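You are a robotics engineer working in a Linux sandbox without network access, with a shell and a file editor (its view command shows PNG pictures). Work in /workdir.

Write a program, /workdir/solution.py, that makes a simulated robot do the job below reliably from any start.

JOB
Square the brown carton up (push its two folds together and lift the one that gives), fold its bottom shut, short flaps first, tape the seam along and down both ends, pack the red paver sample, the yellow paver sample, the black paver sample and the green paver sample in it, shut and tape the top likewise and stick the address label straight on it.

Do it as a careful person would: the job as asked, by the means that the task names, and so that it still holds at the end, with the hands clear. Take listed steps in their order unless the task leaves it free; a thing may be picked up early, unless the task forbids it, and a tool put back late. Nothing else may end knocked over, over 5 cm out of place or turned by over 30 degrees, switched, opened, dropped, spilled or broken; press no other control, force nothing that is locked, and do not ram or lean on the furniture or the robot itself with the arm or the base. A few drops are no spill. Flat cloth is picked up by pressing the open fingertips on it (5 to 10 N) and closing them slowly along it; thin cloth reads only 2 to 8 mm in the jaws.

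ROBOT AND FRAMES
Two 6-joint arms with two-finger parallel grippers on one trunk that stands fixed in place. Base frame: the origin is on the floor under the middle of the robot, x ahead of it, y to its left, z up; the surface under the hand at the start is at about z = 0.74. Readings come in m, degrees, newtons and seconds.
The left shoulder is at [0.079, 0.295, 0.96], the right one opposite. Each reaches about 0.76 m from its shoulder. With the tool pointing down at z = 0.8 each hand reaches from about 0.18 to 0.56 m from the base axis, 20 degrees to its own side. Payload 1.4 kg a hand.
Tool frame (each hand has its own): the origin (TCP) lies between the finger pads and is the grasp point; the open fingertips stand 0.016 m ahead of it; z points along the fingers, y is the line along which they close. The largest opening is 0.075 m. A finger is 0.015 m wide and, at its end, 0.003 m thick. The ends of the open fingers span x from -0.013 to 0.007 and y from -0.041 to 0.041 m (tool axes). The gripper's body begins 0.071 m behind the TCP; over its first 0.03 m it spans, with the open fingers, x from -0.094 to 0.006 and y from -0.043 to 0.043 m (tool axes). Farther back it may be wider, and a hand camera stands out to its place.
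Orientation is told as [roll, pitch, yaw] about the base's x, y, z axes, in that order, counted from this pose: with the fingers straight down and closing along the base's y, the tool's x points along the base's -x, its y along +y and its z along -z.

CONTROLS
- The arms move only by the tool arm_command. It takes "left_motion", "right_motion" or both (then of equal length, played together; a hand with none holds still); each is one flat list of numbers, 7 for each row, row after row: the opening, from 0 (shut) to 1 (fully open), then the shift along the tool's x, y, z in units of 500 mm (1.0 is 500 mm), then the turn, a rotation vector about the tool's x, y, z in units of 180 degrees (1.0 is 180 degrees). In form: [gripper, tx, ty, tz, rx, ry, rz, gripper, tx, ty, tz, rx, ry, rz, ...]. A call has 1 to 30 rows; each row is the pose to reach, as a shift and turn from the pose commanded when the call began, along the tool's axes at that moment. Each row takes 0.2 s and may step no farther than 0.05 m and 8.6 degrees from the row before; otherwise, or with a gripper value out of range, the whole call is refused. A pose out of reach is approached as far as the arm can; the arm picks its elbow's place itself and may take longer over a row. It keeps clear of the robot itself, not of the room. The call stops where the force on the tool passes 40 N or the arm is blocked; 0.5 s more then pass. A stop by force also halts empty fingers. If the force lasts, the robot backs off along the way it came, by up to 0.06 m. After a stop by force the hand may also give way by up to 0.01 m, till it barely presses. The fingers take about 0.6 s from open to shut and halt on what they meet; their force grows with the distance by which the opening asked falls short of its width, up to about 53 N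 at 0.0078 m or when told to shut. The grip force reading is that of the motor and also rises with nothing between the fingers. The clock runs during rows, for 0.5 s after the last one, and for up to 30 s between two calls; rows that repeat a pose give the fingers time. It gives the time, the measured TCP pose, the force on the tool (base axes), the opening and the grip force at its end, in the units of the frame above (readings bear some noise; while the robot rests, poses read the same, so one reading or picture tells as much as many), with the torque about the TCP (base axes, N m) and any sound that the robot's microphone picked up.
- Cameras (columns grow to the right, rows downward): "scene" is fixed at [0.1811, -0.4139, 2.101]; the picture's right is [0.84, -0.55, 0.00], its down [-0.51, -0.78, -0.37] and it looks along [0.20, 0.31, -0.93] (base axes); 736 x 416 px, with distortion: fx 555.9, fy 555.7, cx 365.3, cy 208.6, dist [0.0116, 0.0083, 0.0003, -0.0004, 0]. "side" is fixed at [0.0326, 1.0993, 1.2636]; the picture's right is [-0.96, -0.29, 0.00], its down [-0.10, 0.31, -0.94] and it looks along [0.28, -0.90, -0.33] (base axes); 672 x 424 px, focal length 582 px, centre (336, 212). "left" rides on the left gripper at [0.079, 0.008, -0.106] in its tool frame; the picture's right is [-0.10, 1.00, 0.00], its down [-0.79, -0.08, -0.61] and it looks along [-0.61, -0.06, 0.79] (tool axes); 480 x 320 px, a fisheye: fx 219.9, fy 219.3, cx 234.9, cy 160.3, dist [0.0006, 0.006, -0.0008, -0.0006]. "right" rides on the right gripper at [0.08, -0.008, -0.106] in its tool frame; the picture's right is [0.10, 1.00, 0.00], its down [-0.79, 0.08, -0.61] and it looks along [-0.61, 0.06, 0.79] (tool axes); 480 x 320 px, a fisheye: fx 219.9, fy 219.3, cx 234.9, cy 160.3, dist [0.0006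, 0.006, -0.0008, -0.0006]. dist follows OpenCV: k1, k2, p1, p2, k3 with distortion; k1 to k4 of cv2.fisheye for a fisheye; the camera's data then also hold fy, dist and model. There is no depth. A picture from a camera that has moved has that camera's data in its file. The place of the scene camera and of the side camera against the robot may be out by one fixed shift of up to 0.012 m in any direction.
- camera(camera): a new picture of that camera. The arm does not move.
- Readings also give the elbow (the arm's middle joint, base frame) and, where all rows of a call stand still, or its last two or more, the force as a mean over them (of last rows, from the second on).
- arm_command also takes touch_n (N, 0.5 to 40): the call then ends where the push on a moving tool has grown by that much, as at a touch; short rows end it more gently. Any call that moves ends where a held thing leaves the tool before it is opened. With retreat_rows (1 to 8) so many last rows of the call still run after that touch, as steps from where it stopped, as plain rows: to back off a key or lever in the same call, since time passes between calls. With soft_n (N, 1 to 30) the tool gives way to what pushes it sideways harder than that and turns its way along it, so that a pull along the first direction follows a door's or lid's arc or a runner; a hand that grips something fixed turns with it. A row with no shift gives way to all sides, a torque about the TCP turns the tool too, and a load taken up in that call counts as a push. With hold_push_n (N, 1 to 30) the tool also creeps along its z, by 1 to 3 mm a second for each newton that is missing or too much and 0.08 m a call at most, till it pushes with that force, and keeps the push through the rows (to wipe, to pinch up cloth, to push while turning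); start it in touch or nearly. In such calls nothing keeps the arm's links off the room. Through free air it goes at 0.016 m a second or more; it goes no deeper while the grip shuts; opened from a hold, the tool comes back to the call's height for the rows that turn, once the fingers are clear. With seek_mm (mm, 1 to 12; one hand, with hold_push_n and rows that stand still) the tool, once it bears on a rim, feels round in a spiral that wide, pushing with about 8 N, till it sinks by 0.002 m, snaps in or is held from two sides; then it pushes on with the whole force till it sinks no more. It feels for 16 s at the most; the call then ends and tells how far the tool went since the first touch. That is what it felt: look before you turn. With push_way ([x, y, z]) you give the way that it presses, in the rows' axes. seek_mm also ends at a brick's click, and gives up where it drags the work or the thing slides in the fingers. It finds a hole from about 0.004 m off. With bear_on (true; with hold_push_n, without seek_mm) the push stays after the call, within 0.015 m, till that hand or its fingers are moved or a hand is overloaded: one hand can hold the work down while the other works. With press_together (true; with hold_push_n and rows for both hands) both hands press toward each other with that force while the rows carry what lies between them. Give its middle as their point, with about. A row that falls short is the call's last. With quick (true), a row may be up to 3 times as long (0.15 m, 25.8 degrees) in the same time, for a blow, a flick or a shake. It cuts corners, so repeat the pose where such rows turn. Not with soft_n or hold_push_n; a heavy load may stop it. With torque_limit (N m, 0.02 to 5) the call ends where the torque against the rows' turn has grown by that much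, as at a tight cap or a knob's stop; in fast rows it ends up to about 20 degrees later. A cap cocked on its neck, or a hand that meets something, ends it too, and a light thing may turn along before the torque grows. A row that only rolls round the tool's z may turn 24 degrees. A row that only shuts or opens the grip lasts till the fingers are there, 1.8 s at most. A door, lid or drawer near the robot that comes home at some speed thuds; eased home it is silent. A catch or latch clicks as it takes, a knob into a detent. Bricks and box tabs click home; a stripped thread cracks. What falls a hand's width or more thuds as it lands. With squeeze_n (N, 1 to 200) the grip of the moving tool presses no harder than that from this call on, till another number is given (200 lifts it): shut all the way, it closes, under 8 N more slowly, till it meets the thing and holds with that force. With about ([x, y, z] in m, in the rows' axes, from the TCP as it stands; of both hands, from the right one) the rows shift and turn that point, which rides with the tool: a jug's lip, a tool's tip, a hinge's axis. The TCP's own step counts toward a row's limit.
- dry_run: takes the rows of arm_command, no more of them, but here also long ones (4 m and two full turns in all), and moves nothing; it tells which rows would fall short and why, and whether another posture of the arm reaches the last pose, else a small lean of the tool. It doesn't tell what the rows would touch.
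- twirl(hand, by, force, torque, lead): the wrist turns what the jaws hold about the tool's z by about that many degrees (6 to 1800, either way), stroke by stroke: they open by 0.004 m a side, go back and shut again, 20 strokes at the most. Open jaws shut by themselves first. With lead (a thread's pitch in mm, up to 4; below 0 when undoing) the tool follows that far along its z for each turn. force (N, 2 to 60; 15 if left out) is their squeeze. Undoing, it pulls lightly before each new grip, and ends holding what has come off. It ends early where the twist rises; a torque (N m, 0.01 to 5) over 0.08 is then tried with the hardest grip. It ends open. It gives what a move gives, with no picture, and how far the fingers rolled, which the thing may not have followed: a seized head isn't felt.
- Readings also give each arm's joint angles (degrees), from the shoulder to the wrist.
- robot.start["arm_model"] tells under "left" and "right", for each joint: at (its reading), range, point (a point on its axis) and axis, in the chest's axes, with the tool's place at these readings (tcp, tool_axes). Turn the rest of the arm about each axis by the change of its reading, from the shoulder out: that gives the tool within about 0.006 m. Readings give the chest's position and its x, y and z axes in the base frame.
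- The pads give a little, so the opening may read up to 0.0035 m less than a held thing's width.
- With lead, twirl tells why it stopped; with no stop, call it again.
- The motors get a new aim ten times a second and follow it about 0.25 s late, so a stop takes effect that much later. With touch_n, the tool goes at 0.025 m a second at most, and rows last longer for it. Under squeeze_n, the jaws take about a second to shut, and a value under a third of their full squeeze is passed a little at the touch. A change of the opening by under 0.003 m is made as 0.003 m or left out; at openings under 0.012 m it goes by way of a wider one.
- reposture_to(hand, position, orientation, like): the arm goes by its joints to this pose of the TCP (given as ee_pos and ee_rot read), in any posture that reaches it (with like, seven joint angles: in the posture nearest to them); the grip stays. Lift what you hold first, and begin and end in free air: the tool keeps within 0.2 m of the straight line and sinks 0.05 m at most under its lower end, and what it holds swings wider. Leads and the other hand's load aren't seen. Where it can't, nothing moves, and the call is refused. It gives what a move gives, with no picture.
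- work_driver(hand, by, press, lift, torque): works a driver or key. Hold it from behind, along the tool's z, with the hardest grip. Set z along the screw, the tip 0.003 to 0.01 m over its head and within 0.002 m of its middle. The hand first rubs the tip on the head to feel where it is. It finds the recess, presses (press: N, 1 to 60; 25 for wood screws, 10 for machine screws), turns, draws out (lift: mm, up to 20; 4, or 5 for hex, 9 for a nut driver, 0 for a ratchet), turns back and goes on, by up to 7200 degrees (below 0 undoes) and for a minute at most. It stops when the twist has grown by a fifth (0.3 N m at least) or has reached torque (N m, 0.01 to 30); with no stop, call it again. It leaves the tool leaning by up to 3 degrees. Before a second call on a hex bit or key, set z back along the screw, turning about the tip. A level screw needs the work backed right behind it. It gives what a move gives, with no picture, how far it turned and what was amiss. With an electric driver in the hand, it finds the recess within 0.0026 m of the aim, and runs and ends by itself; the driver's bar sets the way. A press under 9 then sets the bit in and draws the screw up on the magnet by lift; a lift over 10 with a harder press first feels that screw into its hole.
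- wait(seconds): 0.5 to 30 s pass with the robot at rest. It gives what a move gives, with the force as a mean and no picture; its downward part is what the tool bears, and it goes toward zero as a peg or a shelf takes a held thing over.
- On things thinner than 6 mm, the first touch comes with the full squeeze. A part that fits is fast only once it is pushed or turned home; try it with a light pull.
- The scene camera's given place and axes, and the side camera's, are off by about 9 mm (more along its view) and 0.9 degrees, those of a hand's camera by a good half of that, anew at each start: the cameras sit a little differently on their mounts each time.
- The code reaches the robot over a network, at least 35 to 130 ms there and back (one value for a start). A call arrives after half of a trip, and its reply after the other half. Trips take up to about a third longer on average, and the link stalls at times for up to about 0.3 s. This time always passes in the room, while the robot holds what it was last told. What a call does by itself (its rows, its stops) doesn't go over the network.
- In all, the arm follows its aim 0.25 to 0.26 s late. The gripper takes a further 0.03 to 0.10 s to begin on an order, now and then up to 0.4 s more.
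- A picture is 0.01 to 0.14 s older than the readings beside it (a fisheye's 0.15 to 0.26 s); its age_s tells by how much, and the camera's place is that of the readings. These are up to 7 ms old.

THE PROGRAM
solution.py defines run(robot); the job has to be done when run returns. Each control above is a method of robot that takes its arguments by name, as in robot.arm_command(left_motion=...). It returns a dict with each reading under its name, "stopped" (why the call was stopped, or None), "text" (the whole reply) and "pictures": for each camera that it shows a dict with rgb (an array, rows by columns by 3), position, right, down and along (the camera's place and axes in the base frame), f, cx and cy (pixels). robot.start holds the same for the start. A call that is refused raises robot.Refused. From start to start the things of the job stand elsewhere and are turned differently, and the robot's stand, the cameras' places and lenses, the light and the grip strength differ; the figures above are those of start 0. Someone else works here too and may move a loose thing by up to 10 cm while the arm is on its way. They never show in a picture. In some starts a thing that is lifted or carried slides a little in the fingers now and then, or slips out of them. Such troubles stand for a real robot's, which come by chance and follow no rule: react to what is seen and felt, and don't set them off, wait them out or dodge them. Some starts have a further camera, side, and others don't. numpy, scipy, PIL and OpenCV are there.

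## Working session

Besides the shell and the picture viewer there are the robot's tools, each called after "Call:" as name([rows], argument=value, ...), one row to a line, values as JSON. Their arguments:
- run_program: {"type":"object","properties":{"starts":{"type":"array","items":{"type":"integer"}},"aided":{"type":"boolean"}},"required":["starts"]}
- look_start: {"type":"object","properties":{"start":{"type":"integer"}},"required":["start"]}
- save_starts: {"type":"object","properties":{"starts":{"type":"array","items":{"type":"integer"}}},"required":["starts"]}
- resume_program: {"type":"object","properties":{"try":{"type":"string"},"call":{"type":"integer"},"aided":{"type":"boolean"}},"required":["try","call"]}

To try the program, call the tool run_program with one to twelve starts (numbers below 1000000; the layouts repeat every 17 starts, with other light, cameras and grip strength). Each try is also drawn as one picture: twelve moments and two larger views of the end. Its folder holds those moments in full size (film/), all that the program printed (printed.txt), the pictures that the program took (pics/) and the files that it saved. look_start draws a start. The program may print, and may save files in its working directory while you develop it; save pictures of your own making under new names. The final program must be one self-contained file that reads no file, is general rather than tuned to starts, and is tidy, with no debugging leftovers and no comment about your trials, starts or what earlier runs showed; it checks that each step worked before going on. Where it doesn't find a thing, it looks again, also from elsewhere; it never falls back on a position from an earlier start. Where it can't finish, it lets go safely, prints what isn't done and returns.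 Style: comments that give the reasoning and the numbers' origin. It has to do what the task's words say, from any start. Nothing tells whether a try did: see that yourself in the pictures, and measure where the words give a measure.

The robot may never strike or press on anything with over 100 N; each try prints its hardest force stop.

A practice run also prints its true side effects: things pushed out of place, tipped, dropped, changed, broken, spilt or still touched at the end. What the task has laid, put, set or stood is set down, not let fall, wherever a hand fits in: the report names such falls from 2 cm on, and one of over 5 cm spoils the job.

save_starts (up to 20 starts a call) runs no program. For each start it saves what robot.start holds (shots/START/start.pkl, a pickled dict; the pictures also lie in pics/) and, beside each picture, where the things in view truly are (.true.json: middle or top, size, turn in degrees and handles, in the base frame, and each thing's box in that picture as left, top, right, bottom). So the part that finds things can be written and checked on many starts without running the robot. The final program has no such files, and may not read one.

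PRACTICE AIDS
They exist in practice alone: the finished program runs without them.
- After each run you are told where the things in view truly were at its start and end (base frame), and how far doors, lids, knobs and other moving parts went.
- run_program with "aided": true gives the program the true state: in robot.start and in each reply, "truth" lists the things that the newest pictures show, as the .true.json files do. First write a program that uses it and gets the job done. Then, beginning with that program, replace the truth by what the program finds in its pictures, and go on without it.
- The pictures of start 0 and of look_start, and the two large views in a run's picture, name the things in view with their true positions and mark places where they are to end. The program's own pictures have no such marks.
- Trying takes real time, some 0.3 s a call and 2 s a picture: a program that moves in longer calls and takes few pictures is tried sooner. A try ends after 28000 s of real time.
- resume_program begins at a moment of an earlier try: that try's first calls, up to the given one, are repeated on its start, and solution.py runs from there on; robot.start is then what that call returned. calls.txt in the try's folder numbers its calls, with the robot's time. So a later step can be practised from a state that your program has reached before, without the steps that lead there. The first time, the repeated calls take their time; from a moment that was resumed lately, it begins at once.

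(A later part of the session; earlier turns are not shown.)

View /workdir/v/a.png

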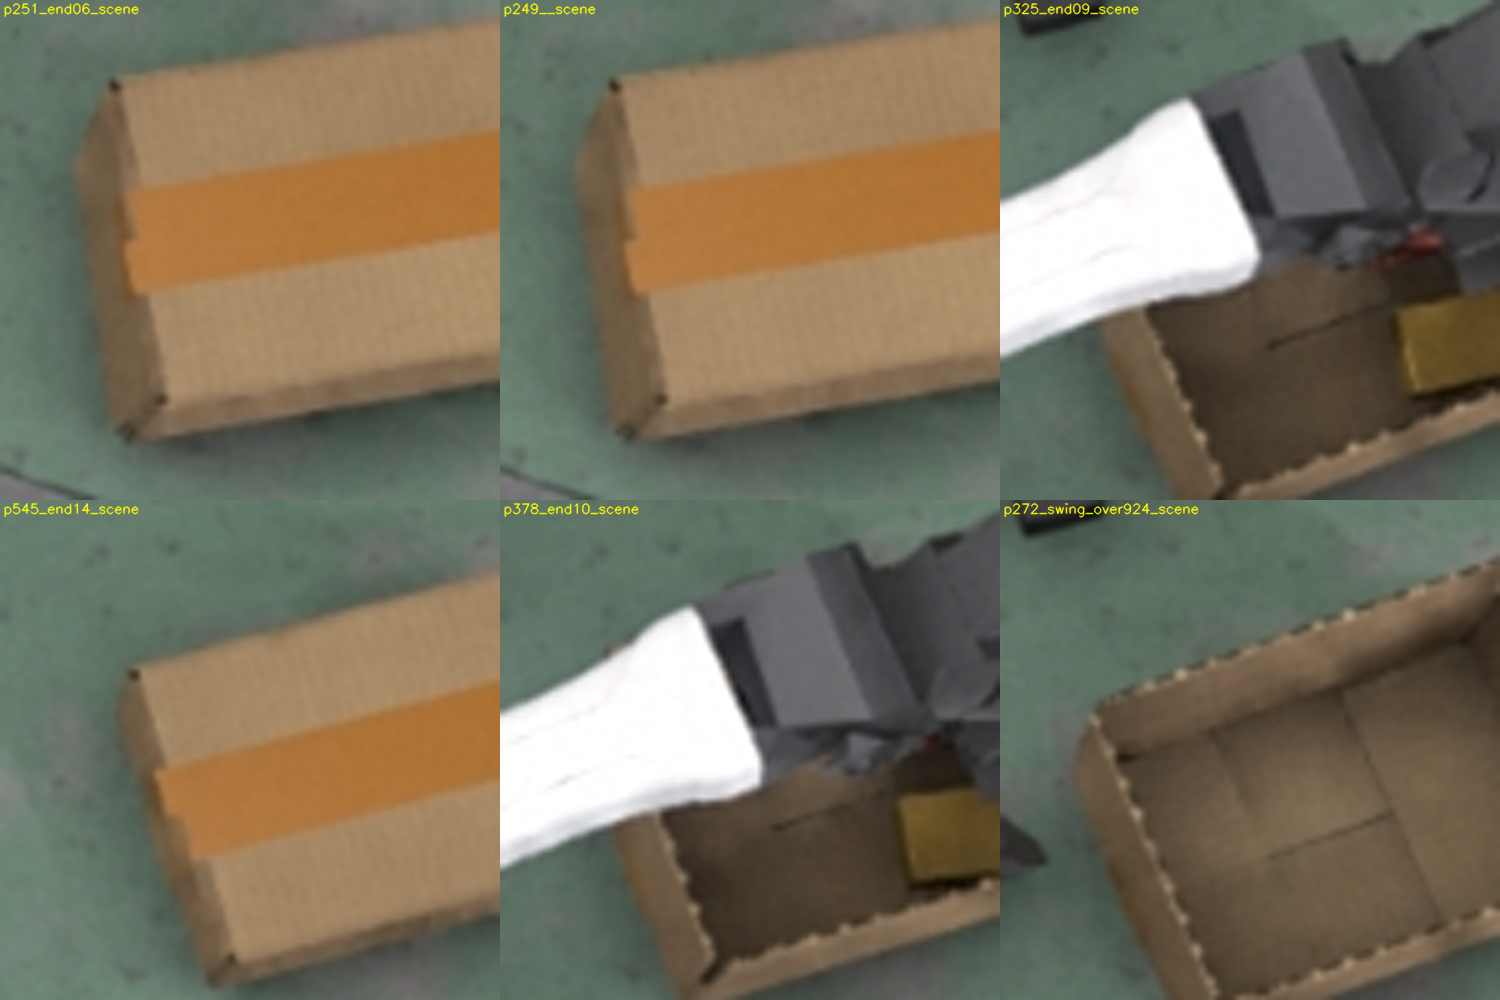

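```bash
cd /workdir/dev; wc -l *.py; sed -n 1,400p job.py
```

```text
    11 an_base.py
    17 an_body.py
    23 an_c.py
    13 an_cal2.py
    30 an_col.py
    12 an_f.py
    10 an_flap.py
    36 an_g.py
    21 an_guard.py
    21 an_guard2.py
    20 an_gun.py
    47 an_j.py
    43 an_k.py
    16 an_kp.py
    32 an_lay.py
    12 an_lay2.py
    30 an_m.py
     7 an_m2.py
    11 an_o.py
    10 an_ortho.py
    23 an_p.py
    15 an_r.py
    13 an_tab.py
    16 an_tape.py
    10 an_tape2.py
    22 an_turn.py
    17 an_turn2.py
    20 an_turn3.py
    25 an_x.py
    32 calib.py
     3 calposes.py
    81 cam.py
   366 core.py
    20 d_black.py
    13 d_black2.py
    23 d_brace.py
     8 d_fix.py
    11 d_fork.py
    15 d_gun.py
    15 d_gun2.py
    19 d_gun3.py
    15 d_near.py
    11 d_pack.py
     7 d_plat.py
    10 d_pop.py
    10 d_room.py
    17 d_scan.py
     2 d_scan2.py
    11 d_slide.py
    33 d_steady.py
    31 d_steady2.py
    88 dbg.py
    44 design.py
    84 dry.py
   220 e1.py
     8 ed.py
    47 fake.py
    30 flaps.py
    84 harness.py
  1031 job.py
   680 job_v0.py
   740 job_v1.py
   899 job_v2.py
   941 job_v3.py
   966 job_v4.py
   153 kin.py
    21 lay_draw.py
    86 lib0.py
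    20 mont.py
    92 plan.py
    43 rec.py
   111 reg.py
    41 replay.py
    28 s2.py
    18 s3.py
     9 s4.py
    24 s5.py
    28 s6.py
     8 s7.py
     9 s8.py
    33 search.py
   186 see.py
   181 see_v1.py
    47 shape.py
    19 show.py
    29 t_see.py
    48 t_top.py
    32 x_stand.py
    29 xh.py
  8493 total
from see import *
from itertools import product

PAVERS = ('red', 'yellow', 'black', 'green')
# Colour, shape and the turns at which to search for each loose thing.
THINGS = {'label': ('white', LABEL, range(-64, 65, 8)), 'carton': ('card', FLAT, range(-150, 30, 5)), 'gun': ('red', GUN, range(-60, 100, 6)),
          **{name: (name, PAVER, range(0, 180, 12)) for name in PAVERS}}
LOOKOUTS = [vec(j, 0, 100, 76, 90, 0) for j in (-10, 30, -40)]
BOTTOM, TOP = 0.171, 0.098
ALL_UP = dict.fromkeys(SIDES, 0)
TIP_END = brick((-0.0105, 0.0045), (-0.003, 0.003), (0.016,)) - TIP

ROLLER = Pose((0, 0, 0.029))
GRIPS_A = [ROLLER @ Pose((-0.21, 0.033, -0.004), aim(0, dip)) for dip in (85, 75, 65, 55)]
GRIP_B = ROLLER @ Pose((-0.178, 0.033, -0.004), rot(Y, -20) @ rot(Z, 180) @ DOWN)
GUN_UP = np.column_stack([-Z, X, -Y])


def block(T, x, y, z):
    low, high = np.transpose([x, y, z])
    return T @ Pose((low + high) / 2), (high - low) / 2


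def outline(x, y):
    """A rectangle on the table as small balls."""
    return np.array([(a, b, 0.004, 0.0) for a in np.linspace(*x, 13) for b in np.linspace(*y, 9)])


def gap_to(balls, blocks):
    return min(from_block(balls, T, half).min() for T, half in blocks)


def best(options, score):
    scores = [score(o) for o in options]
    return options[int(np.argmax(scores))], max(scores)


def heading(arm, point):
    d = point - arm.kin.base
    return np.degrees(np.arctan2(d[1], d[0]))


def slid(P, spot, shift):
    """Where a paver ends that is dragged by a spot of it; its friction acts at a mean radius of 0.0235 m."""
    for _ in range(5):
        r = P.R @ spot
        P = P.turned(Z, np.degrees(np.cross(r, shift / 5)[2] / (0.0235 ** 2 + r @ r)), P @ spot).shifted(shift / 5)
    return P


def fold_poses(F):
    """Hands at the two folds of the flat carton F, as functions of the way out from the fold, the height and the pushes inward and down."""
    def left(out, up=0.001, f=0, down=0):
        return pushing(F @ tip_at((-0.114 - out, 0, up), aim(0, 52, -90)), F.R @ vec(f, 0, -down), TIP)

    def right(out, up=0.003, f=0, down=0):
        return pushing(F @ tip_at((0.265 + out, 0, up), aim(90, 68)), F.R @ vec(-f, 0, -down), TIP)
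    return left, right


def vee(F, corner, f=0, out=0.0, up=0.0):
    """Open jaws astride the carton's upper right edge, the tube being opened to that corner angle."""
    R, a = rot(Y, 18) @ aim(90, 68), np.radians(corner)
    edge = vec(0.113 + 0.15 * np.cos(a) + out, 0, 0.008 + 0.15 * np.sin(a) + up)
    finger = min((R @ vec(-0.003, y, 0.015) for y in (-0.031, 0.031)), key=lambda p: p[0])
    return pushing(F @ Pose(edge - 0.06 * X - finger, R), F.R @ vec(-1.5 * (f > 0), 0, -f), TIP)


def tipping(start, end, tilt, pitch, bend=None, lift=0.0):
    """Hand on the upper bottom flap while the tube goes over from lying at start to standing at end."""
    a = np.radians(tilt)
    middle = start.toward(end, tilt / 90).shifted(0, 0, 0.077 * np.cos(a) + 0.123 * np.sin(a) + lift)
    flap = rot(X, -(pitch - tilt if bend is None else bend)) @ vec(0, -0.055, 0)
    return middle @ Pose(rot(X, -tilt) @ (vec(-0.035, -0.048, 0.075) + flap), rot(X, -pitch) @ rot(Z, -50) @ aim(90, 0, 90))


TIPPING = ((15, 42, 0), (30, 55, 0.005), (45, 66, 0.01), (60, 77, 0.01), (75, 88, 0.015), (90, 97, 0.025), (90, 90, 0.006))


def on_edge(arm, F, spot, style, out=0.0):
    """Shut fingertips on the table at an edge of the flat carton; spot is (point, inward), style is aim() counted from the arm's heading."""
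    p, n = F @ spot[0], F.R @ spot[1]
    R = aim(heading(arm, p) + style[0], *style[1:])
    end = TIP_END @ R.T
    return tip_at(p - n * ((end @ n).max() + out) - Z * end[:, 2].min(), R)


def course(way, i, point):
    """The direction in which a point moves at the i-th of a list of poses."""
    i = max(i, 1)
    return unit(way[i] @ point - way[i - 1] @ point + 1e-6)


def above(T, share=1.0):
    """Up from a grip, and a little back along the fingers."""
    return T.along(0, 0, -0.045 * share).shifted(0, 0, 0.025 * share)


def end_tips(B, y, z, out=0.0, f=0.0):
    """Shut fingertips at the box's two end walls; a tip touches with its corner, 0.008 m nearer than its middle."""
    return [pushing(B @ tip_at((s * (0.116 + out), y + 0.008, z), R), B.R @ vec(-s * f, 0, 0), TIP) for s, R in ((-1, aim(12, 50, -95)), (1, aim(135, 40, 50)))]


def in_box(B, side, y, z, tilt, dip):
    return B @ Pose((0.058, side * y, z), rot(X, side * tilt) @ aim(0, dip))


class Job:
    def __init__(self, robot):
        self.rig = Rig(robot)
        self.at, self.green, self.held, self.holding_down = {}, {}, {}, None
        self.box, self.H, self.bulk, self.gun_home, self.laid = None, BOTTOM, None, None, set()

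    # ---- Seeing ----

    def balls(self):
        return np.concatenate([np.c_[C[0], r] for C, r in (body_balls(a, a.q + a.bend(a.q) - a.offset) for a in self.rig.arms)])

    def look(self, *arms):
        return [prepare(self.rig.look(c), self.green[c], self.balls()) for c in ('scene', *(a.side for a in arms))]

    def views(self, arms, name):
        """Pictures from where the hands are, and then, for as long as more are wanted, from elsewhere."""
        yield self.look(*arms)
        for q in LOOKOUTS:
            for arm in self.rig.arms[name == 'gun':]:
                if arm not in self.held and arm is not self.holding_down:
                    self.travel(arm, arm.pose_of(q))
                    yield self.look(arm)
                    self.park(arm)

    def spot_in(self, pictures, name):
        kind, parts, turns = THINGS[name]
        double = {'black': 'label', 'red': 'gun'}.get(name)     # the feeder and the gun have the colours of two pavers
        skip = self.blocks_of(double) if double in self.at else ()
        before = self.at.get(name)

        def allowed(xy):
            on_top = (xy[..., 0] > self.edge - 0.03) & (xy[..., 0] < self.wall + 0.05) & (xy[..., 1] < 0.4)
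            return on_top & (np.linalg.norm(xy - before.p[:2], axis=-1) < 0.2) if before else on_top

        def fitted(guess):
            middle = guess @ parts[0].mean(0)
            facing = sorted(pictures, key=lambda p: p.fisheye * np.linalg.norm(p.pose.inv() @ middle - 0.2 * Z))[:3]
            return fit(facing, kind, lambda: parts, guess)
        fits = [fitted(before)] if before else []
        if not fits or fits[0].share < 0.88:
            fits.append(fitted(search(pictures, kind, parts, turns, allowed, skip)))
        found = max(fits, key=lambda f: f.area)
        sure = found.share > (0.55 if before and before.gap(found.pose)[0] < 0.015 else 0.7)      # glare may take the colour out of one face
        if sure:
            self.at[name] = found.pose
        return sure

    def find(self, name, *arms):
        """Look where a loose thing lies now; true if that is about where it was thought to be."""
        before = self.at.get(name)
        for i, pictures in enumerate(self.views(arms, name)):
            if self.spot_in(pictures, name):
                return i == 0 and before is not None and (np.array(before.gap(self.at[name])) < (0.02, 12)).all()
        raise Failed('cannot find the %s' % name)

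    def see_box(self, flaps, *arms, corner=None):
        """Bring the standing box's pose up to date; flaps tells the angles of those that are not shut."""
        extra = [(flaps.get('far', 0), 4), (corner or 90, 8 if corner else 0.1)]

        def shape(far, angle):
            return standing(self.H, {**flaps, 'far': far} if flaps else {}, angle)
        T, (_, angle), share, _ = fit(self.look(*arms), 'card', shape, self.box, extra)
        if share < 0.85:
            raise Failed('the carton is not standing where it should')
        moved, self.box = self.box.gap(T)[0], T
        return angle if corner else moved

    # ---- Moving about ----

    def blocks_of(self, name):
        T = self.at[name]
        if name == 'label':     # the feeder, and the label that stands out of it
            return [block(T, (-0.036, 0.088), (-0.061, 0.061), (0, 0.075)), block(T, (-0.057, 0), (-0.038, 0.038), (0.07, 0.077))]
        if name == 'gun':
            return [block(T, (-0.16, -0.05), (0.005, 0.115), (0, 0.058)), block(T, (-0.295, 0.012), (-0.012, 0.046), (0, 0.05))]
        points = THINGS[name][1][0]
        return [block(T, *np.transpose([points.min(0), points.max(0)]))]

    def blocks(self, *skip):
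        out = [block(Pose(), (self.wall, self.wall + 0.3), (-0.9, 0.6), (0, TABLE + 0.2))]
        out += [b for name in self.at if name not in skip for b in self.blocks_of(name)]
        return out + ([block(self.box, *self.bulk)] if self.box and 'box' not in skip else [])

    def travel(self, arm, T, *then, v=0.1, skip=()):
        for _ in range(3):
            arm.bias = np.zeros(6)
            if not travel(self.rig, arm, T, self.blocks(*skip), *then, v=v):
                return
            self.rig.go(arm, arm.goal.along(0, 0, -0.025).shifted(0, 0, 0.025), v=0.1)
        raise Failed('the %s hand runs into something' % arm.side)

    def place_hands(self, left, right):
        L, R = self.rig.arms
        if apart(L, L.joints_for(left), R, R.q) < 0.02:
            self.park(R)
        self.travel(L, left)
        self.travel(R, right)

    def park(self, arm):
        if arm.goal.gap(arm.pose_of(PARK))[0] > 0.02:
            self.travel(arm, arm.pose_of(PARK))

    def box_size(self, height):
        self.bulk = ((-LONG - 0.003, LONG + 0.003), (-WIDE - 0.003, WIDE + 0.003), (0, height))

    # ---- Taking stock ----

    def survey(self):
        rig = self.rig
        rig.park()
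        for a in rig.arms:
            rig.resync(a)
        taken = [(rig.look('scene'), 'scene', self.balls())]
        for i in range(9):
            rig.move({a: a.swing(a.pose_of(vec(*SURVEY[a.side][i]))) for a in rig.arms})
            taken += [(rig.look(a.side), a.side, self.balls()) for a in rig.arms]
        rig.park()
        shots = {c: [p for p, camera, _ in taken if camera == c] for c in ('scene', 'left', 'right')}
        if calibrate(rig, shots['scene'][0], {a: shots[a.side] for a in rig.arms}) < 3:
            raise Failed('the hand cameras cannot be matched with the scene camera')
        self.green = {c: table_green(pictures) for c, pictures in shots.items()}
        pictures = [prepare(p, self.green[camera], balls) for p, camera, balls in taken]
        self.edge, self.wall = table_limits(pictures[0])
        for name in THINGS:
            if not self.spot_in([pictures[0]] + (shots['right'] if name == 'gun' else []), name):
                self.find(name)

    def choose_places(self):
        """Where the box is to stand, and where the flat carton is to lie to be opened."""
        fixed = self.blocks('carton', 'gun', *PAVERS)
        body = outline((-LONG, LONG), (-WIDE, WIDE)) + (0, 0, 0.07, 0)

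        def standing_near(x, y):
            spots = [on_table(x + dx, y + dy, -55) for dx in np.arange(-0.01, 0.021, 0.005) for dy in np.arange(-0.03, 0.011, 0.01)]
            return best(spots, lambda B: min(gap_to(placed(B, body), fixed) / 0.06, (B.p[0] - self.edge - 0.075) / 0.025, 1) - 3 * np.linalg.norm(B.p[:2] - (x, y)))[0]
        self.spot, self.upright_spot = standing_near(0.405, -0.145), standing_near(0.41, -0.115)
        spots = [on_table(x, y, yaw) for x in np.arange(0.33, 0.48, 0.02) for y in np.arange(-0.21, -0.06, 0.02) for yaw in (-90, -80, -70, -60)]
        self.flat_spot = best(spots, lambda F: self.opening_room(F, fixed) - 1.5 * F.gap(self.at['carton'])[0] - abs(yaw_of(F) + 78) / 150)[0]

    def opening_room(self, F, blocks):
        """How easily (1 at best) the flat carton is opened and stood up where it lies at F."""
        L, R = self.rig.arms
        leaning = outline((-0.19, 0.26), (-0.124, 0.124)) + (0, 0, 0.07, 0)      # bent over, the tube leans 0.08 m beyond its left fold
        room = min(gap_to(placed(F, leaning), blocks) / 0.02, ((F @ (0.26 * X))[0] - self.edge) / 0.08, ((F @ (-0.11 * X))[0] - self.edge) / 0.05)
        if room < 0.2:
            return room - 9
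        left, right = fold_poses(F)
        lifting = [tipping(F, self.spot, *pose) for pose in ((0, 30, 0), (0, 30), (45, 66))]
        return min(room, ease(L, [left(0.025), left(0)] + lifting, blocks), ease(R, [right(0), vee(F, 40), vee(F, 148)], blocks))

    def carton_ways(self):
        """Poses of the flat carton from where it lies to its spot: sliding first, turning first or both at once, the roomiest way first."""
        middle = Pose((0.075, 0, 0))
        a, b = self.at['carton'] @ middle, self.flat_spot @ middle
        fixed, sheet = self.blocks('carton', 'gun', *PAVERS), outline((-0.11, 0.26), (-0.124, 0.124))
        vias = [a.toward(b, 0.5), Pose(b.p, a.R), Pose(a.p, b.R), Pose(b.p - 0.03 * X, a.R)]
        ways = [[T @ middle.inv() for T in [a] + through(a, (via, b), 0.1, 30)] for via in vias]
        return sorted(ways, key=lambda way: sum(max(0.015 - gap_to(placed(F, sheet), fixed), 0) for F in way[1:]) + 1e-4 * len(way))

    # ---- Picking and placing ----

    def take(self, arm, name, choose):
        """Pick a thing up; choose() gives the grip in the thing's frame and the opening. Returns the grip."""
        rig = self.rig
        widths, mass, middle, balls = (((0.022,), 0.4, vec(-0.12, 0.045, 0.029), placed(ROLLER, GUN_BALLS)) if name == 'gun' else
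                                       ((0.045, 0.035), 0.27, 0.0175 * Z, np.array([(x, 0, 0.0175, 0.03) for x in (-0.02, 0.02)])))
        for _ in range(5):
            grip, arm.opening, easy = choose()
            if easy < 0.1:
                raise Upset('the %s hand has no room to take the %s' % (arm.side, name))
            self.travel(arm, above(self.at[name] @ grip))
            if not self.find(name, arm):
                continue
            T = self.at[name] @ grip
            rig.go(arm, above(T, 0.75), v=0.1)
            rig.trim(arm)
            if arm.at.p[2] - arm.goal.p[2] < 0.012:
                rig.go(arm, T, v=0.08)
            if arm.at.p[2] - T.p[2] < 0.012:
                rig.trim(arm)
                rig.grip(arm, 0, rows=4)
                if min(abs(arm.width - w) for w in widths) < 0.004:
                    arm.load, arm.carried, arm.bias = (mass, grip.inv() @ middle), placed(grip.inv(), balls), np.zeros(6)
                    self.held[arm] = name, grip
                    self.came_from = self.at.pop(name)
                    rig.go(arm, T.shifted(0, 0, 0.012), above(T), v=0.1)
                    return grip
            rig.grip(arm, 1.0)
            rig.go(arm, above(T, 1.2), v=0.1)
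            self.find(name, arm)
        raise Failed('cannot get hold of the %s' % name)

    def release(self, arm, opening):
        name, grip = self.held.pop(arm)
        T = arm.goal @ grip.inv()
        self.at[name] = on_table(*T.p[:2], yaw_of(T))
        arm.load, arm.carried, arm.bias = (0.0, 0 * Z), np.zeros((0, 4)), np.zeros(6)
        self.rig.grip(arm, opening, rows=4)

    def put(self, arm, place):
        name, grip = self.held[arm]
        T = place @ grip
        self.travel(arm, above(T))
        self.rig.trim(arm)
        self.rig.go(arm, T.shifted(0, 0, 0.012), T.shifted(0, 0, -0.002), v=0.06)
        self.release(arm, 0.7 if name == 'gun' else 0.85)
        self.rig.go(arm, above(T, 1.1), v=0.12)
        self.find(name, arm)

    def carrying(self, action, *args):
        """Do something that carries a thing; where that slips out of the fingers, look for it and begin anew."""
        for _ in range(3):
            try:
                return action(*args)
            except Upset:
                for arm, (name, _) in list(self.held.items()):
                    self.release(arm, 0.85)
                    self.park(arm)
                    self.find(name)
        return action(*args)

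    def paver_grip(self, arm, name, dips, P=None):
        """The easiest grip across a paver, its opening and how easy it is."""
        P, blocks, before = P or self.at[name], self.blocks(name), arm.opening

        def easy(option):
            azimuth, dip, arm.opening = option
            T = P @ Pose((0, 0, 0.0255), aim(azimuth, dip))
            return ease(arm, [T, above(T)], blocks, 12, 0.008) - dip / 500 + arm.opening / 2 - 0.45
        (azimuth, dip, opening), score = best([(a, d, o) for a in (0, 180) for d in dips for o in (0.9, 0.76)], easy)
        arm.opening = before
        return Pose((0, 0, 0.0255), aim(azimuth, dip)), opening, score

    def nudge(self, name):
        """Push or pull a paver that no hand can grip, with shut fingertips, to where one can."""
        P, arms = self.at[name], self.rig.arms
        blocks, solid = self.blocks(name), self.blocks(name, 'carton')
        foot = outline((-0.0375, 0.0375), (-0.0225, 0.0225))
        spots = [(vec(s * 0.0375, 0, 0), -s * X) for s in (-1, 1)] + [(vec(x, s * 0.0225, 0), -s * Y) for s in (-1, 1) for x in (-0.027, 0, 0.027)]
        pushes = [(spot, P.R @ rot(Z, slant) @ inward) for spot, inward in spots for slant in (-25, 0, 25)]

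        def worth(push):
            end = slid(P, push[0], 0.05 * push[1])
            grip = max(self.paver_grip(a, name, (46, 60, 80), end)[2] for a in arms)
            room = min(gap_to(placed(end, foot), solid), end.p[0] - self.edge - 0.04, 0.36 - end.p[1], 0.01)
            return np.clip(grip, -1, 0.7) + 60 * room - 3 * min(np.linalg.norm(end.p - a.kin.base) for a in arms)

        def poses(arm, dip, roll, swing):
            touch = P @ spot + 0.028 * Z
            T = tip_at(touch - 0.02 * way, aim(heading(arm, touch) + swing, dip, roll))
            return [T.shifted(0, 0, 0.035), pushing(T, -6 * Z, TIP), pushing(T.shifted(0.062 * way), 4 * way - 6 * Z, TIP), T.shifted(0.055 * way + 0.04 * Z)]
        for arm in arms:
            arm.opening = 0
        styles = [(arm, dip, roll, swing) for arm in arms for dip in (28, 34, 40, 46, 55, 70) for roll in (90, -90) for swing in (0, -35, 35)]
        for spot, way in sorted(pushes, key=worth, reverse=True):
            (arm, *style), score = best(styles, lambda o: min(ease(o[0], poses(*o), blocks, 12, 0.008), 0.8) + o[1] / 200 - abs(o[3]) / 300)
            if score > 0.6:
                break
        else:
            raise Failed('no hand can reach the %s paver' % name)
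        self.park(self.rig.other(arm))
        first, *rest = poses(arm, *style)
        self.travel(arm, first, *rest, v=0.05)
        self.at[name] = slid(P, spot, 0.05 * way)
        self.park(arm)
        self.find(name)
        if 'carton' in self.at:
            self.find('carton')

    def move_paver(self, name, keep_out):
        """Put a paver where it is out of the way and easy for the left hand; the right one fetches what the left cannot."""
        L, R = self.rig.arms
        dips = (46, 52, 60, 70, 80, 90)
        for _ in range(4):
            arm = best([L, R], lambda a: self.paver_grip(a, name, dips)[2] + 0.3 * (a is L))[0]
            if self.paver_grip(arm, name, dips)[2] > 0.2:
                break
            self.nudge(name)
        self.park(self.rig.other(arm))
        scene = self.look()[0]
        other = scene.free * (1 - likeness(scene, 'table')) * (1 - likeness(scene, THINGS[name][0]))
        others = self.blocks(name)
        grip = self.take(arm, name, lambda: self.paver_grip(arm, name, dips))
        foot = outline((-0.0375, 0.0375), (-0.0225, 0.0225))

        def fits(P):
            balls = placed(P, foot)
            room = min(gap_to(balls, others) / 0.035, (balls[:, 0].min() - self.edge) / 0.015, 1)
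            if room < 0.3:
                return room - 9
            bare = 1 - 4 * scene.sample(other, placed(P, foot * (1.5, 2, 0, 1))[None, :, :3]).mean() - max(P.p[1] - 0.32, 0) * 20
            aside = min(between(balls, keep_out) / 0.02, 1) if len(keep_out) else 1
            reach = min(ease(arm, [P @ grip, above(P @ grip, 1.1)], others, 12, 0.008), max(ease(L, [P @ Pose(grip.p, aim(azimuth, 55))], others, 12, 0.008) for azimuth in (0, 180)))
```

```bash
cd /workdir/dev; cat core.py
```

```text
import re
from reg import *

PARK = vec(-75, 5, 90, 70, 90, 0)
SURVEY = {'left': [[-45, 12, 124, 49, 53, 52], [1, 39, 83, 58, 50, 63], [9, -11, 144, 18, 77, 111], [38, 5, 118, 35, 115, 50], [27, 22, 91, 52, 109, 26], [19, 42, 51, 81, 119, 41], [26, 12, 130, -9, 110, -83], [13, 34, 70, 73, 65, -105], [4, 44, 67, 78, 55, -88]],
          'right': [[-47, 17, 116, 41, 49, 42], [0, 7, 128, 36, 51, 86], [36, 19, 78, 82, 117, 49], [24, 25, 73, 62, 104, 33], [12, 33, 63, 71, 59, -37], [41, 0, 136, 21, 124, -109], [20, 0, 141, -2, 95, -107], [0, 35, 70, 71, 60, -112], [-20, 34, 81, 80, 75, -102]]}
FLEX = vec(0, 0.05, 0.05, 0.27, 0.1, 0.1)
PLAY = vec(0.16, 0.07, 0.07, 0.07, 0.07, 0.07)
DRAG = vec(0.35, 0.7, 0.8, 1.4, 1.2, 1.3)
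STIFF = vec(80, 80, 80, 10, 10, 10)
TIP = vec(-0.003, 0, 0.014)
MARKS = np.array([[3.5, -40.1, 15.1], [3.5, 40.1, 15.1], [3.3, -62.3, -70.8], [4.0, 63.4, -63.2]]) / 1000


class Failed(Exception):
    pass


class Upset(Failed):
    pass


def weight_torque(kin, q, masses):
    T, P, A = kin.frames(q)
    tau = np.zeros(6)
    for j, m, c in masses(T, P):
        d = c - P[:j + 1]
        tau[:j + 1] += 9.81 * m * (A[:j + 1, 1] * d[:, 0] - A[:j + 1, 0] * d[:, 1])
    return tau


def link_masses(T, P):
    return ((1, 1.2, (P[1] + P[2]) / 2), (2, 0.9, (P[2] + P[3]) / 2), (3, 0.45, (P[3] + P[4]) / 2),
            (4, 0.4, P[4]), (5, 0.7, T @ vec(-0.044, 0, -0.09)))


def pushing(T, force, point):
    T = Pose(T.p, T.R)
    T.bears = (-np.asarray(force, float), point)
    return T


def steps(a, b, v=0.2, w=35, least=1):
    d, ang = a.gap(b)
    fa, fb = getattr(a, 'bears', None), getattr(b, 'bears', None)
    point = (fb or fa or (0, 0 * Z))[1]
    fa, fb = (f[0] if f else 0 * Z for f in (fa, fb))
    n = max(int(max(d / (v * 0.2), ang / (w * 0.2), np.linalg.norm(fb - fa) / 3)) + 1, least)
    return [pushing(a.toward(b, t), -fa - t * (fb - fa), point) for t in np.arange(1, n + 1) / n]


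def through(start, poses, v=0.2, w=35):
    out = []
    for T in poses:
        out += steps(out[-1] if out else start, T, v, w)
    return out


class Arm:
    def __init__(self, side, reading):
        self.side, self.kin = side, Kinematics(side)
        self.offset, self.base, self.mount = np.zeros(6), Pose(), None
        self.opening = 1.0
        self.load, self.carried = (0.0, 0 * Z), np.zeros((0, 4))
        self.bias, self.lead = np.zeros(6), np.zeros(6)
        self.read(reading)
        self.cmd, self.first, self.unsure = self.motor, self.q, True
        self.goal = self.at

    def read(self, r):
        s = self.side
        if s + '_ee_pos' in r:
            self.motor = Pose(r[s + '_ee_pos'], rpy_to_R(r[s + '_ee_rot']))
            q = self.kin.inverse(self.motor)
            rough = np.array(r[s + '_joint angles'])[[0, 1, 3, 4, 5, 6]]
            self.q = rough if q is None or np.abs(q - rough).max() > 0.3 else (q + rough) / 2
            self.force, self.torque = np.array(r[s + '_ft_force']), np.array(r[s + '_ft_torque'])
            self.width, self.squeeze = r[s + '_grip_width'], r[s + '_grasp_force']

    def load_torque(self, q, push=None):
        T, P, A = self.kin.frames(q)
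        tau = np.zeros(6)
        for force, point in ((-9.81 * self.load[0] * Z, self.load[1]), push or (0 * Z, 0 * Z)):
            tau += (np.cross(T @ point - P, force) * A).sum(1)
        return tau

    def bend(self, q):
        return self.offset + FLEX * (weight_torque(self.kin, q, link_masses) + self.load_torque(q))

    def pose_of(self, q):
        return self.base @ self.kin.forward(q + self.bend(q))

    @property
    def at(self):
        return self.pose_of(self.q)

    @property
    def miss(self):
        return self.at.gap(self.goal)[0]

    def joints_for(self, T):
        q = self.kin.inverse(self.base.inv() @ T)
        return None if q is None else q - self.bend(q)

    def margin(self, T):
        q = self.kin.inverse(self.base.inv() @ T)
        if q is None:
            return -99.0
        q = q - self.offset
        return min((q - self.kin.LOW).min(), (self.kin.HIGH - q).min(), q[2] - 22)

    def give(self, T):
        """Compliance matrix (m / N) of the soft joints at the fingertip."""
        tool, P, A = self.kin.frames(self.kin.inverse(self.base.inv() @ T))
        J = np.cross(A, tool @ TIP - P)
        return J.T / STIFF @ J

    def line(self, *poses, v=0.2, w=35):
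        return through(self.goal, poses, v, w)

    def swing(self, T, v=0.2, w=35, start=None):
        q0, q1 = self.joints_for(start or self.goal), self.joints_for(T)
        if q1 is None:
            raise Failed('the %s hand cannot reach %s' % (self.side, T))
        P = [self.pose_of(q0 + (q1 - q0) * t) for t in np.linspace(0, 1, 9)]
        d, ang = np.max([a.gap(b) for a, b in zip(P, P[1:])], 0) * 8
        n = int(max(d / (v * 0.2), ang / (w * 0.2))) + 1
        return [self.pose_of(q0 + (q1 - q0) * (i + 1) / n) for i in range(n)]

    def motor_rows(self, path, rest):
        """Poses to command so that the hand truly follows the path."""
        last = self.joints_for(self.goal)
        rows = []
        for T in path + [path[-1]] * rest:
            q = self.joints_for(T)
            if q is None:
                raise Failed('the %s hand cannot reach %s' % (self.side, T))
            if last is not None:
                self.lead = np.clip(self.lead + 3 * (q - last), -DRAG, DRAG)
            if rest and len(rows) == len(path) + rest - 1:
                self.lead = np.zeros(6)
            last = q
            q = q + self.lead + self.bias - np.degrees(self.load_torque(q, getattr(T, 'bears', None)) / STIFF)
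            q = np.clip(q, np.maximum(self.kin.LOW + 0.3, [-999, -999, 17, -999, -999, -999]), self.kin.HIGH - 0.3)
            rows.append(self.kin.forward(q))
        return rows


class Rig:
    def __init__(self, robot):
        self.robot = robot
        self.left, self.right = Arm('left', robot.start), Arm('right', robot.start)
        self.arms = (self.left, self.right)
        self.scene_pose = None
        self.heard = ''

    def other(self, arm):
        return self.left if arm is self.right else self.right

    def call(self, name, **kw):
        r = getattr(self.robot, name)(**kw)
        self.heard += str(r.get('heard') or '')
        for a in self.arms:
            a.read(r)
        return r

    def send(self, rows, **kw):
        """Play motor poses, 30 rows a call; the reason if the robot stopped them."""
        while True:
            fine = {a: [a.cmd] for a in rows}
            for row in zip(*rows.values()):
                d, ang = np.max([p[-1].gap(T) for p, T in zip(fine.values(), row)], 0)
                k = int(max(d / 0.048, ang / 8.3)) + 1
                for p, T in zip(fine.values(), row):
                    p += [p[-1].toward(T, j / k) for j in range(1, k + 1)]
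            total = len(p) - 1
            size = -(-total // -(-total // 30))
            motion = {}
            for a, p in fine.items():
                D = [a.cmd.inv() @ T for T in p[1:size + 1]]
                motion[a.side + '_motion'] = [float(x) for T in D for x in (a.opening, *(T.p / 0.5), *(rotvec(T.R) / np.pi))]
            reply = self.call('arm_command', **motion, **kw)
            stop, short = reply['stopped'], re.search(r'(left|right) hand out of reach.*?row (\d+).*?short by ([\d.]+) m', reply['text'])
            if short and not stop:      # such a row is the call's last, and its command ends somewhere on its way
                row = int(short.group(2))
                for a, p in fine.items():
                    left_over = float(short.group(3)) / (p[row].gap(p[row - 1])[0] + 1e-6) * (a.side == short.group(1))
                    a.cmd, a.goal, a.lead, a.unsure = p[row].toward(p[row - 1], min(left_over, 1)), a.at, np.zeros(6), True
                return short.group(0)
            if not stop:
                for a, p in fine.items():
                    a.cmd = p[size]
                if size == total:
                    return None
                rows = {a: p[size + 1:] for a, p in fine.items()}
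                continue
            # Any stop sets the commands of both hands to where the hands are.
            row = re.search(r'row (\d+)', stop)
            row = min(int(row.group(1)), size) if row else size
            idle = {a: a.cmd for a in self.arms if a not in rows}
            for a in self.arms:
                a.cmd, a.unsure = a.motor, True
            if 'left the tool' in stop and not any(a.load[0] for a in rows):     # a flap leaves the fingers often
                rows = {a: p[row:] for a, p in fine.items()}
                rows.update({a: [T] * (total + 1 - row) for a, T in idle.items()})
                continue
            for a, p in fine.items():
                if "row's line" in stop:
                    line = [S.toward(T, t) for S, T in zip(p, p[1:row + 1]) for t in np.linspace(0, 1, 11)]
                    a.cmd = min(line, key=lambda T: np.linalg.norm(T.p - a.motor.p))
                a.goal, a.lead = a.at, np.zeros(6)
            for a, T in idle.items():
                if "row's line" in stop and T.gap(a.cmd)[0] > 0.008:
                    self.send({a: [T] * 2})
                else:
                    a.goal = a.at
            return stop

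    def move(self, paths, rest=2, **kw):
        n = max(len(p) for p in paths.values())
        stop = self.send({a: a.motor_rows(list(p) + [p[-1]] * (n - len(p)), rest) for a, p in paths.items()}, **kw)
        if not stop:
            for a, p in paths.items():
                a.goal = p[-1]
        for a in paths:
            if a.load[0] and (a.width < 0.012 or 'left the tool' in (stop or '')):
                raise Upset('the %s hand lost its load' % a.side)
        return stop

    def go(self, arm, *poses, v=0.2, w=35, **kw):
        return self.move({arm: arm.line(*poses, v=v, w=w)}, **kw)

    def both(self, *pairs, v=0.2, w=35, **kw):
        """Both hands pass their poses, given as (left, right), at the same moments."""
        paths = {a: [a.goal] for a in self.arms}
        for pair in pairs:
            n = max(len(steps(p[-1], T, v, w)) for p, T in zip(paths.values(), pair))
            for p, T in zip(paths.values(), pair):
                p += steps(p[-1], T, v, w, n)
        return self.move({a: p[1:] for a, p in paths.items()}, **kw)

    def jump(self, arm, T, **kw):
        return self.move({arm: arm.swing(T)}, **kw)

    def grip(self, arm, opening, rows=3, **kw):
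        arm.opening = opening
        return self.move({arm: [arm.goal] * rows}, rest=0, **kw)

    def trim(self, *arms, tol=0.0015, tries=2):
        """Take out what friction and load left between the goal and the hand (free air only)."""
        for _ in range(tries):
            off = [a for a in arms if a.miss > tol or a.at.gap(a.goal)[1] > 1.0]
            if not off:
                return
            for a in off:
                e = a.joints_for(a.goal) - a.q
                a.lead = np.clip(4 * e, -DRAG, DRAG)
                a.bias += e - np.clip(e, -DRAG, DRAG)
            self.move({a: [a.goal] * 2 for a in off})

    def resync(self, arm):
        """Commands are relative; where the last one is not known exactly, an absolute one (in free air) makes it known."""
        if not arm.unsure:
            return
        q = arm.joints_for(arm.goal) - np.degrees(arm.load_torque(arm.q) / STIFF)
        T = arm.kin.forward(q)
        try:
            self.call('reposture_to', hand=arm.side, position=T.p.tolist(), orientation=[float(x) for x in R_to_rpy(T.R)], like=np.insert(q, 2, 0).tolist())
        except self.robot.Refused:
            return
        arm.cmd, arm.bias, arm.lead, arm.unsure = T, np.zeros(6), np.zeros(6), False

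    def look(self, camera):
        p = Picture(self.call('camera', camera=camera)['pictures'][camera])
        for a in self.arms:
            if a.side == camera:
                p.q, p.lag = a.q, np.tanh((a.q - a.kin.inverse(a.cmd)) / 0.3)
                if a.mount is None:
                    a.mount = a.motor.inv() @ p.pose
                p.pose = a.pose_of(a.q + PLAY * p.lag) @ a.mount
        if camera == 'scene' and self.scene_pose:
            p.pose = self.scene_pose
        return p

    def park(self, *arms):
        self.move({a: a.swing(a.pose_of(PARK)) for a in arms or self.arms})


def finger_marks(pictures):
    """Pixels of the two fingertips and the fingers' two outer corners; the hand stays put in its own pictures."""
    g = np.percentile(np.array([p.rgb.max(-1) for p in pictures], np.float32), 85, axis=0)
    g = cv2.resize(g.astype(np.float32), None, fx=4, fy=4, interpolation=cv2.INTER_CUBIC)
    dark, light = np.median(g[1080:1200, 760:1160]), np.median(g[200:400, 500:1400])
    n, lab = cv2.connectedComponents((g < 0.55 * dark + 0.45 * light).astype(np.uint8))
    hand = lab == np.bincount(lab[1080:1200, 760:1160].ravel(), minlength=n)[1:].argmax() + 1
    v, u = np.nonzero(hand[:1100])
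    marks = []
    for side, dv, du in ((-1, 1, 0), (1, 1, 0), (-1, 0, 1), (1, 0, 1)):
        half = (u - 940) * side > 0
        s = (-dv * v + du * side * u)[half]
        top = s > s.max() - 4
        marks.append((u[half][top].mean(), v[half][top].mean()))
    return (np.array(marks) + 0.5) / 4 - 0.5


def level_hit(T, rays, z=TABLE):
    d = rays @ T.R.T
    return (T.p + d * ((z - T.p[2]) / d[:, 2])[:, None])[:, :2]


def calibrate(rig, scene, shots):
    """Fit the scene camera's pose and each arm's joint zeros, base and camera mount to the pictures."""
    grid = Grid()
    ref = texture(scene, grid)[0]
    given = scene.pose
    mounts = {a: a.mount for a in rig.arms}
    marks = {a: shots[a][0].local_rays(finger_marks(shots[a])) for a in rig.arms}
    spread = np.r_[[0.009] * 3, [0.012] * 3, np.tile(np.r_[0.008, 0.015, 0.015, [0.04] * 3, [0.006] * 3, [0.008] * 3, 0.012, 0.012, 0.006, 0.004, 0.006], 2)]

    def apply(z):
        x = z * spread
        for a, y in zip(rig.arms, (x[6:23], x[23:])):
            a.offset, a.mount = np.degrees(y[:6]), nudged(mounts[a], y[6:12])
            a.base = Pose().turned(X, np.degrees(y[15]), a.kin.base).turned(Y, np.degrees(y[16]) - 0.5, a.kin.base).shifted(y[12:15])
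            # The hand's axes are read degrees off, its place only millimetres: so the likeliest base undoes the joints' shift.
            a.base = a.base.shifted(a.kin.forward(a.first).p - a.kin.forward(a.first + a.offset).p)
        return nudged(given, x[:6])

    def camera_pose(a, p):
        return a.pose_of(p.q + PLAY * p.lag) @ a.mount

    def misses(z):
        S = apply(z)
        return [level_hit(camera_pose(a, p), rays) - level_hit(S, seen) for a, p, rays, seen in pairs]

    def residual(z):
        out = [m.ravel() / 0.006 for m in misses(z)]
        for a in rig.arms:
            d = a.mount.inv() @ (MARKS if a is rig.right else MARKS[[1, 0, 3, 2]] * [1, -1, 1])
            out.append((d / np.linalg.norm(d, axis=1)[:, None] - marks[a]).ravel() / 0.002)
        return np.concatenate(out + [z])

    z = np.zeros(len(spread))
    for final in (False, True):
        scene.pose = apply(z)
        ref = texture(scene, grid)[0]
        pairs = []
        for a in rig.arms:
            for p in shots[a]:
                found = locate(p, ref, grid, camera_pose(a, p), final)
                if found and len(found[1]) >= 20:
                    pick = np.random.default_rng(0).permutation(len(found[1]))[:60]
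                    pairs.append((a, p, p.local_rays(found[1][pick]), scene.local_rays(scene.project(found[2][pick]))))
        for _ in range(3):
            z = least_squares(residual, z, max_nfev=4, loss='soft_l1', f_scale=2.0).x
            rms = np.array([np.sqrt((m ** 2).mean()) for m in misses(z)])
            if rms.max() < 0.003:
                break
            pairs.pop(rms.argmax())
    rig.scene_pose = scene.pose = apply(z)
    for a in rig.arms:
        a.goal = a.pose_of(a.kin.inverse(a.cmd))
        for p in shots[a]:
            p.pose = camera_pose(a, p)
    return min(sum(p[0] is a for p in pairs) for a in rig.arms)
```

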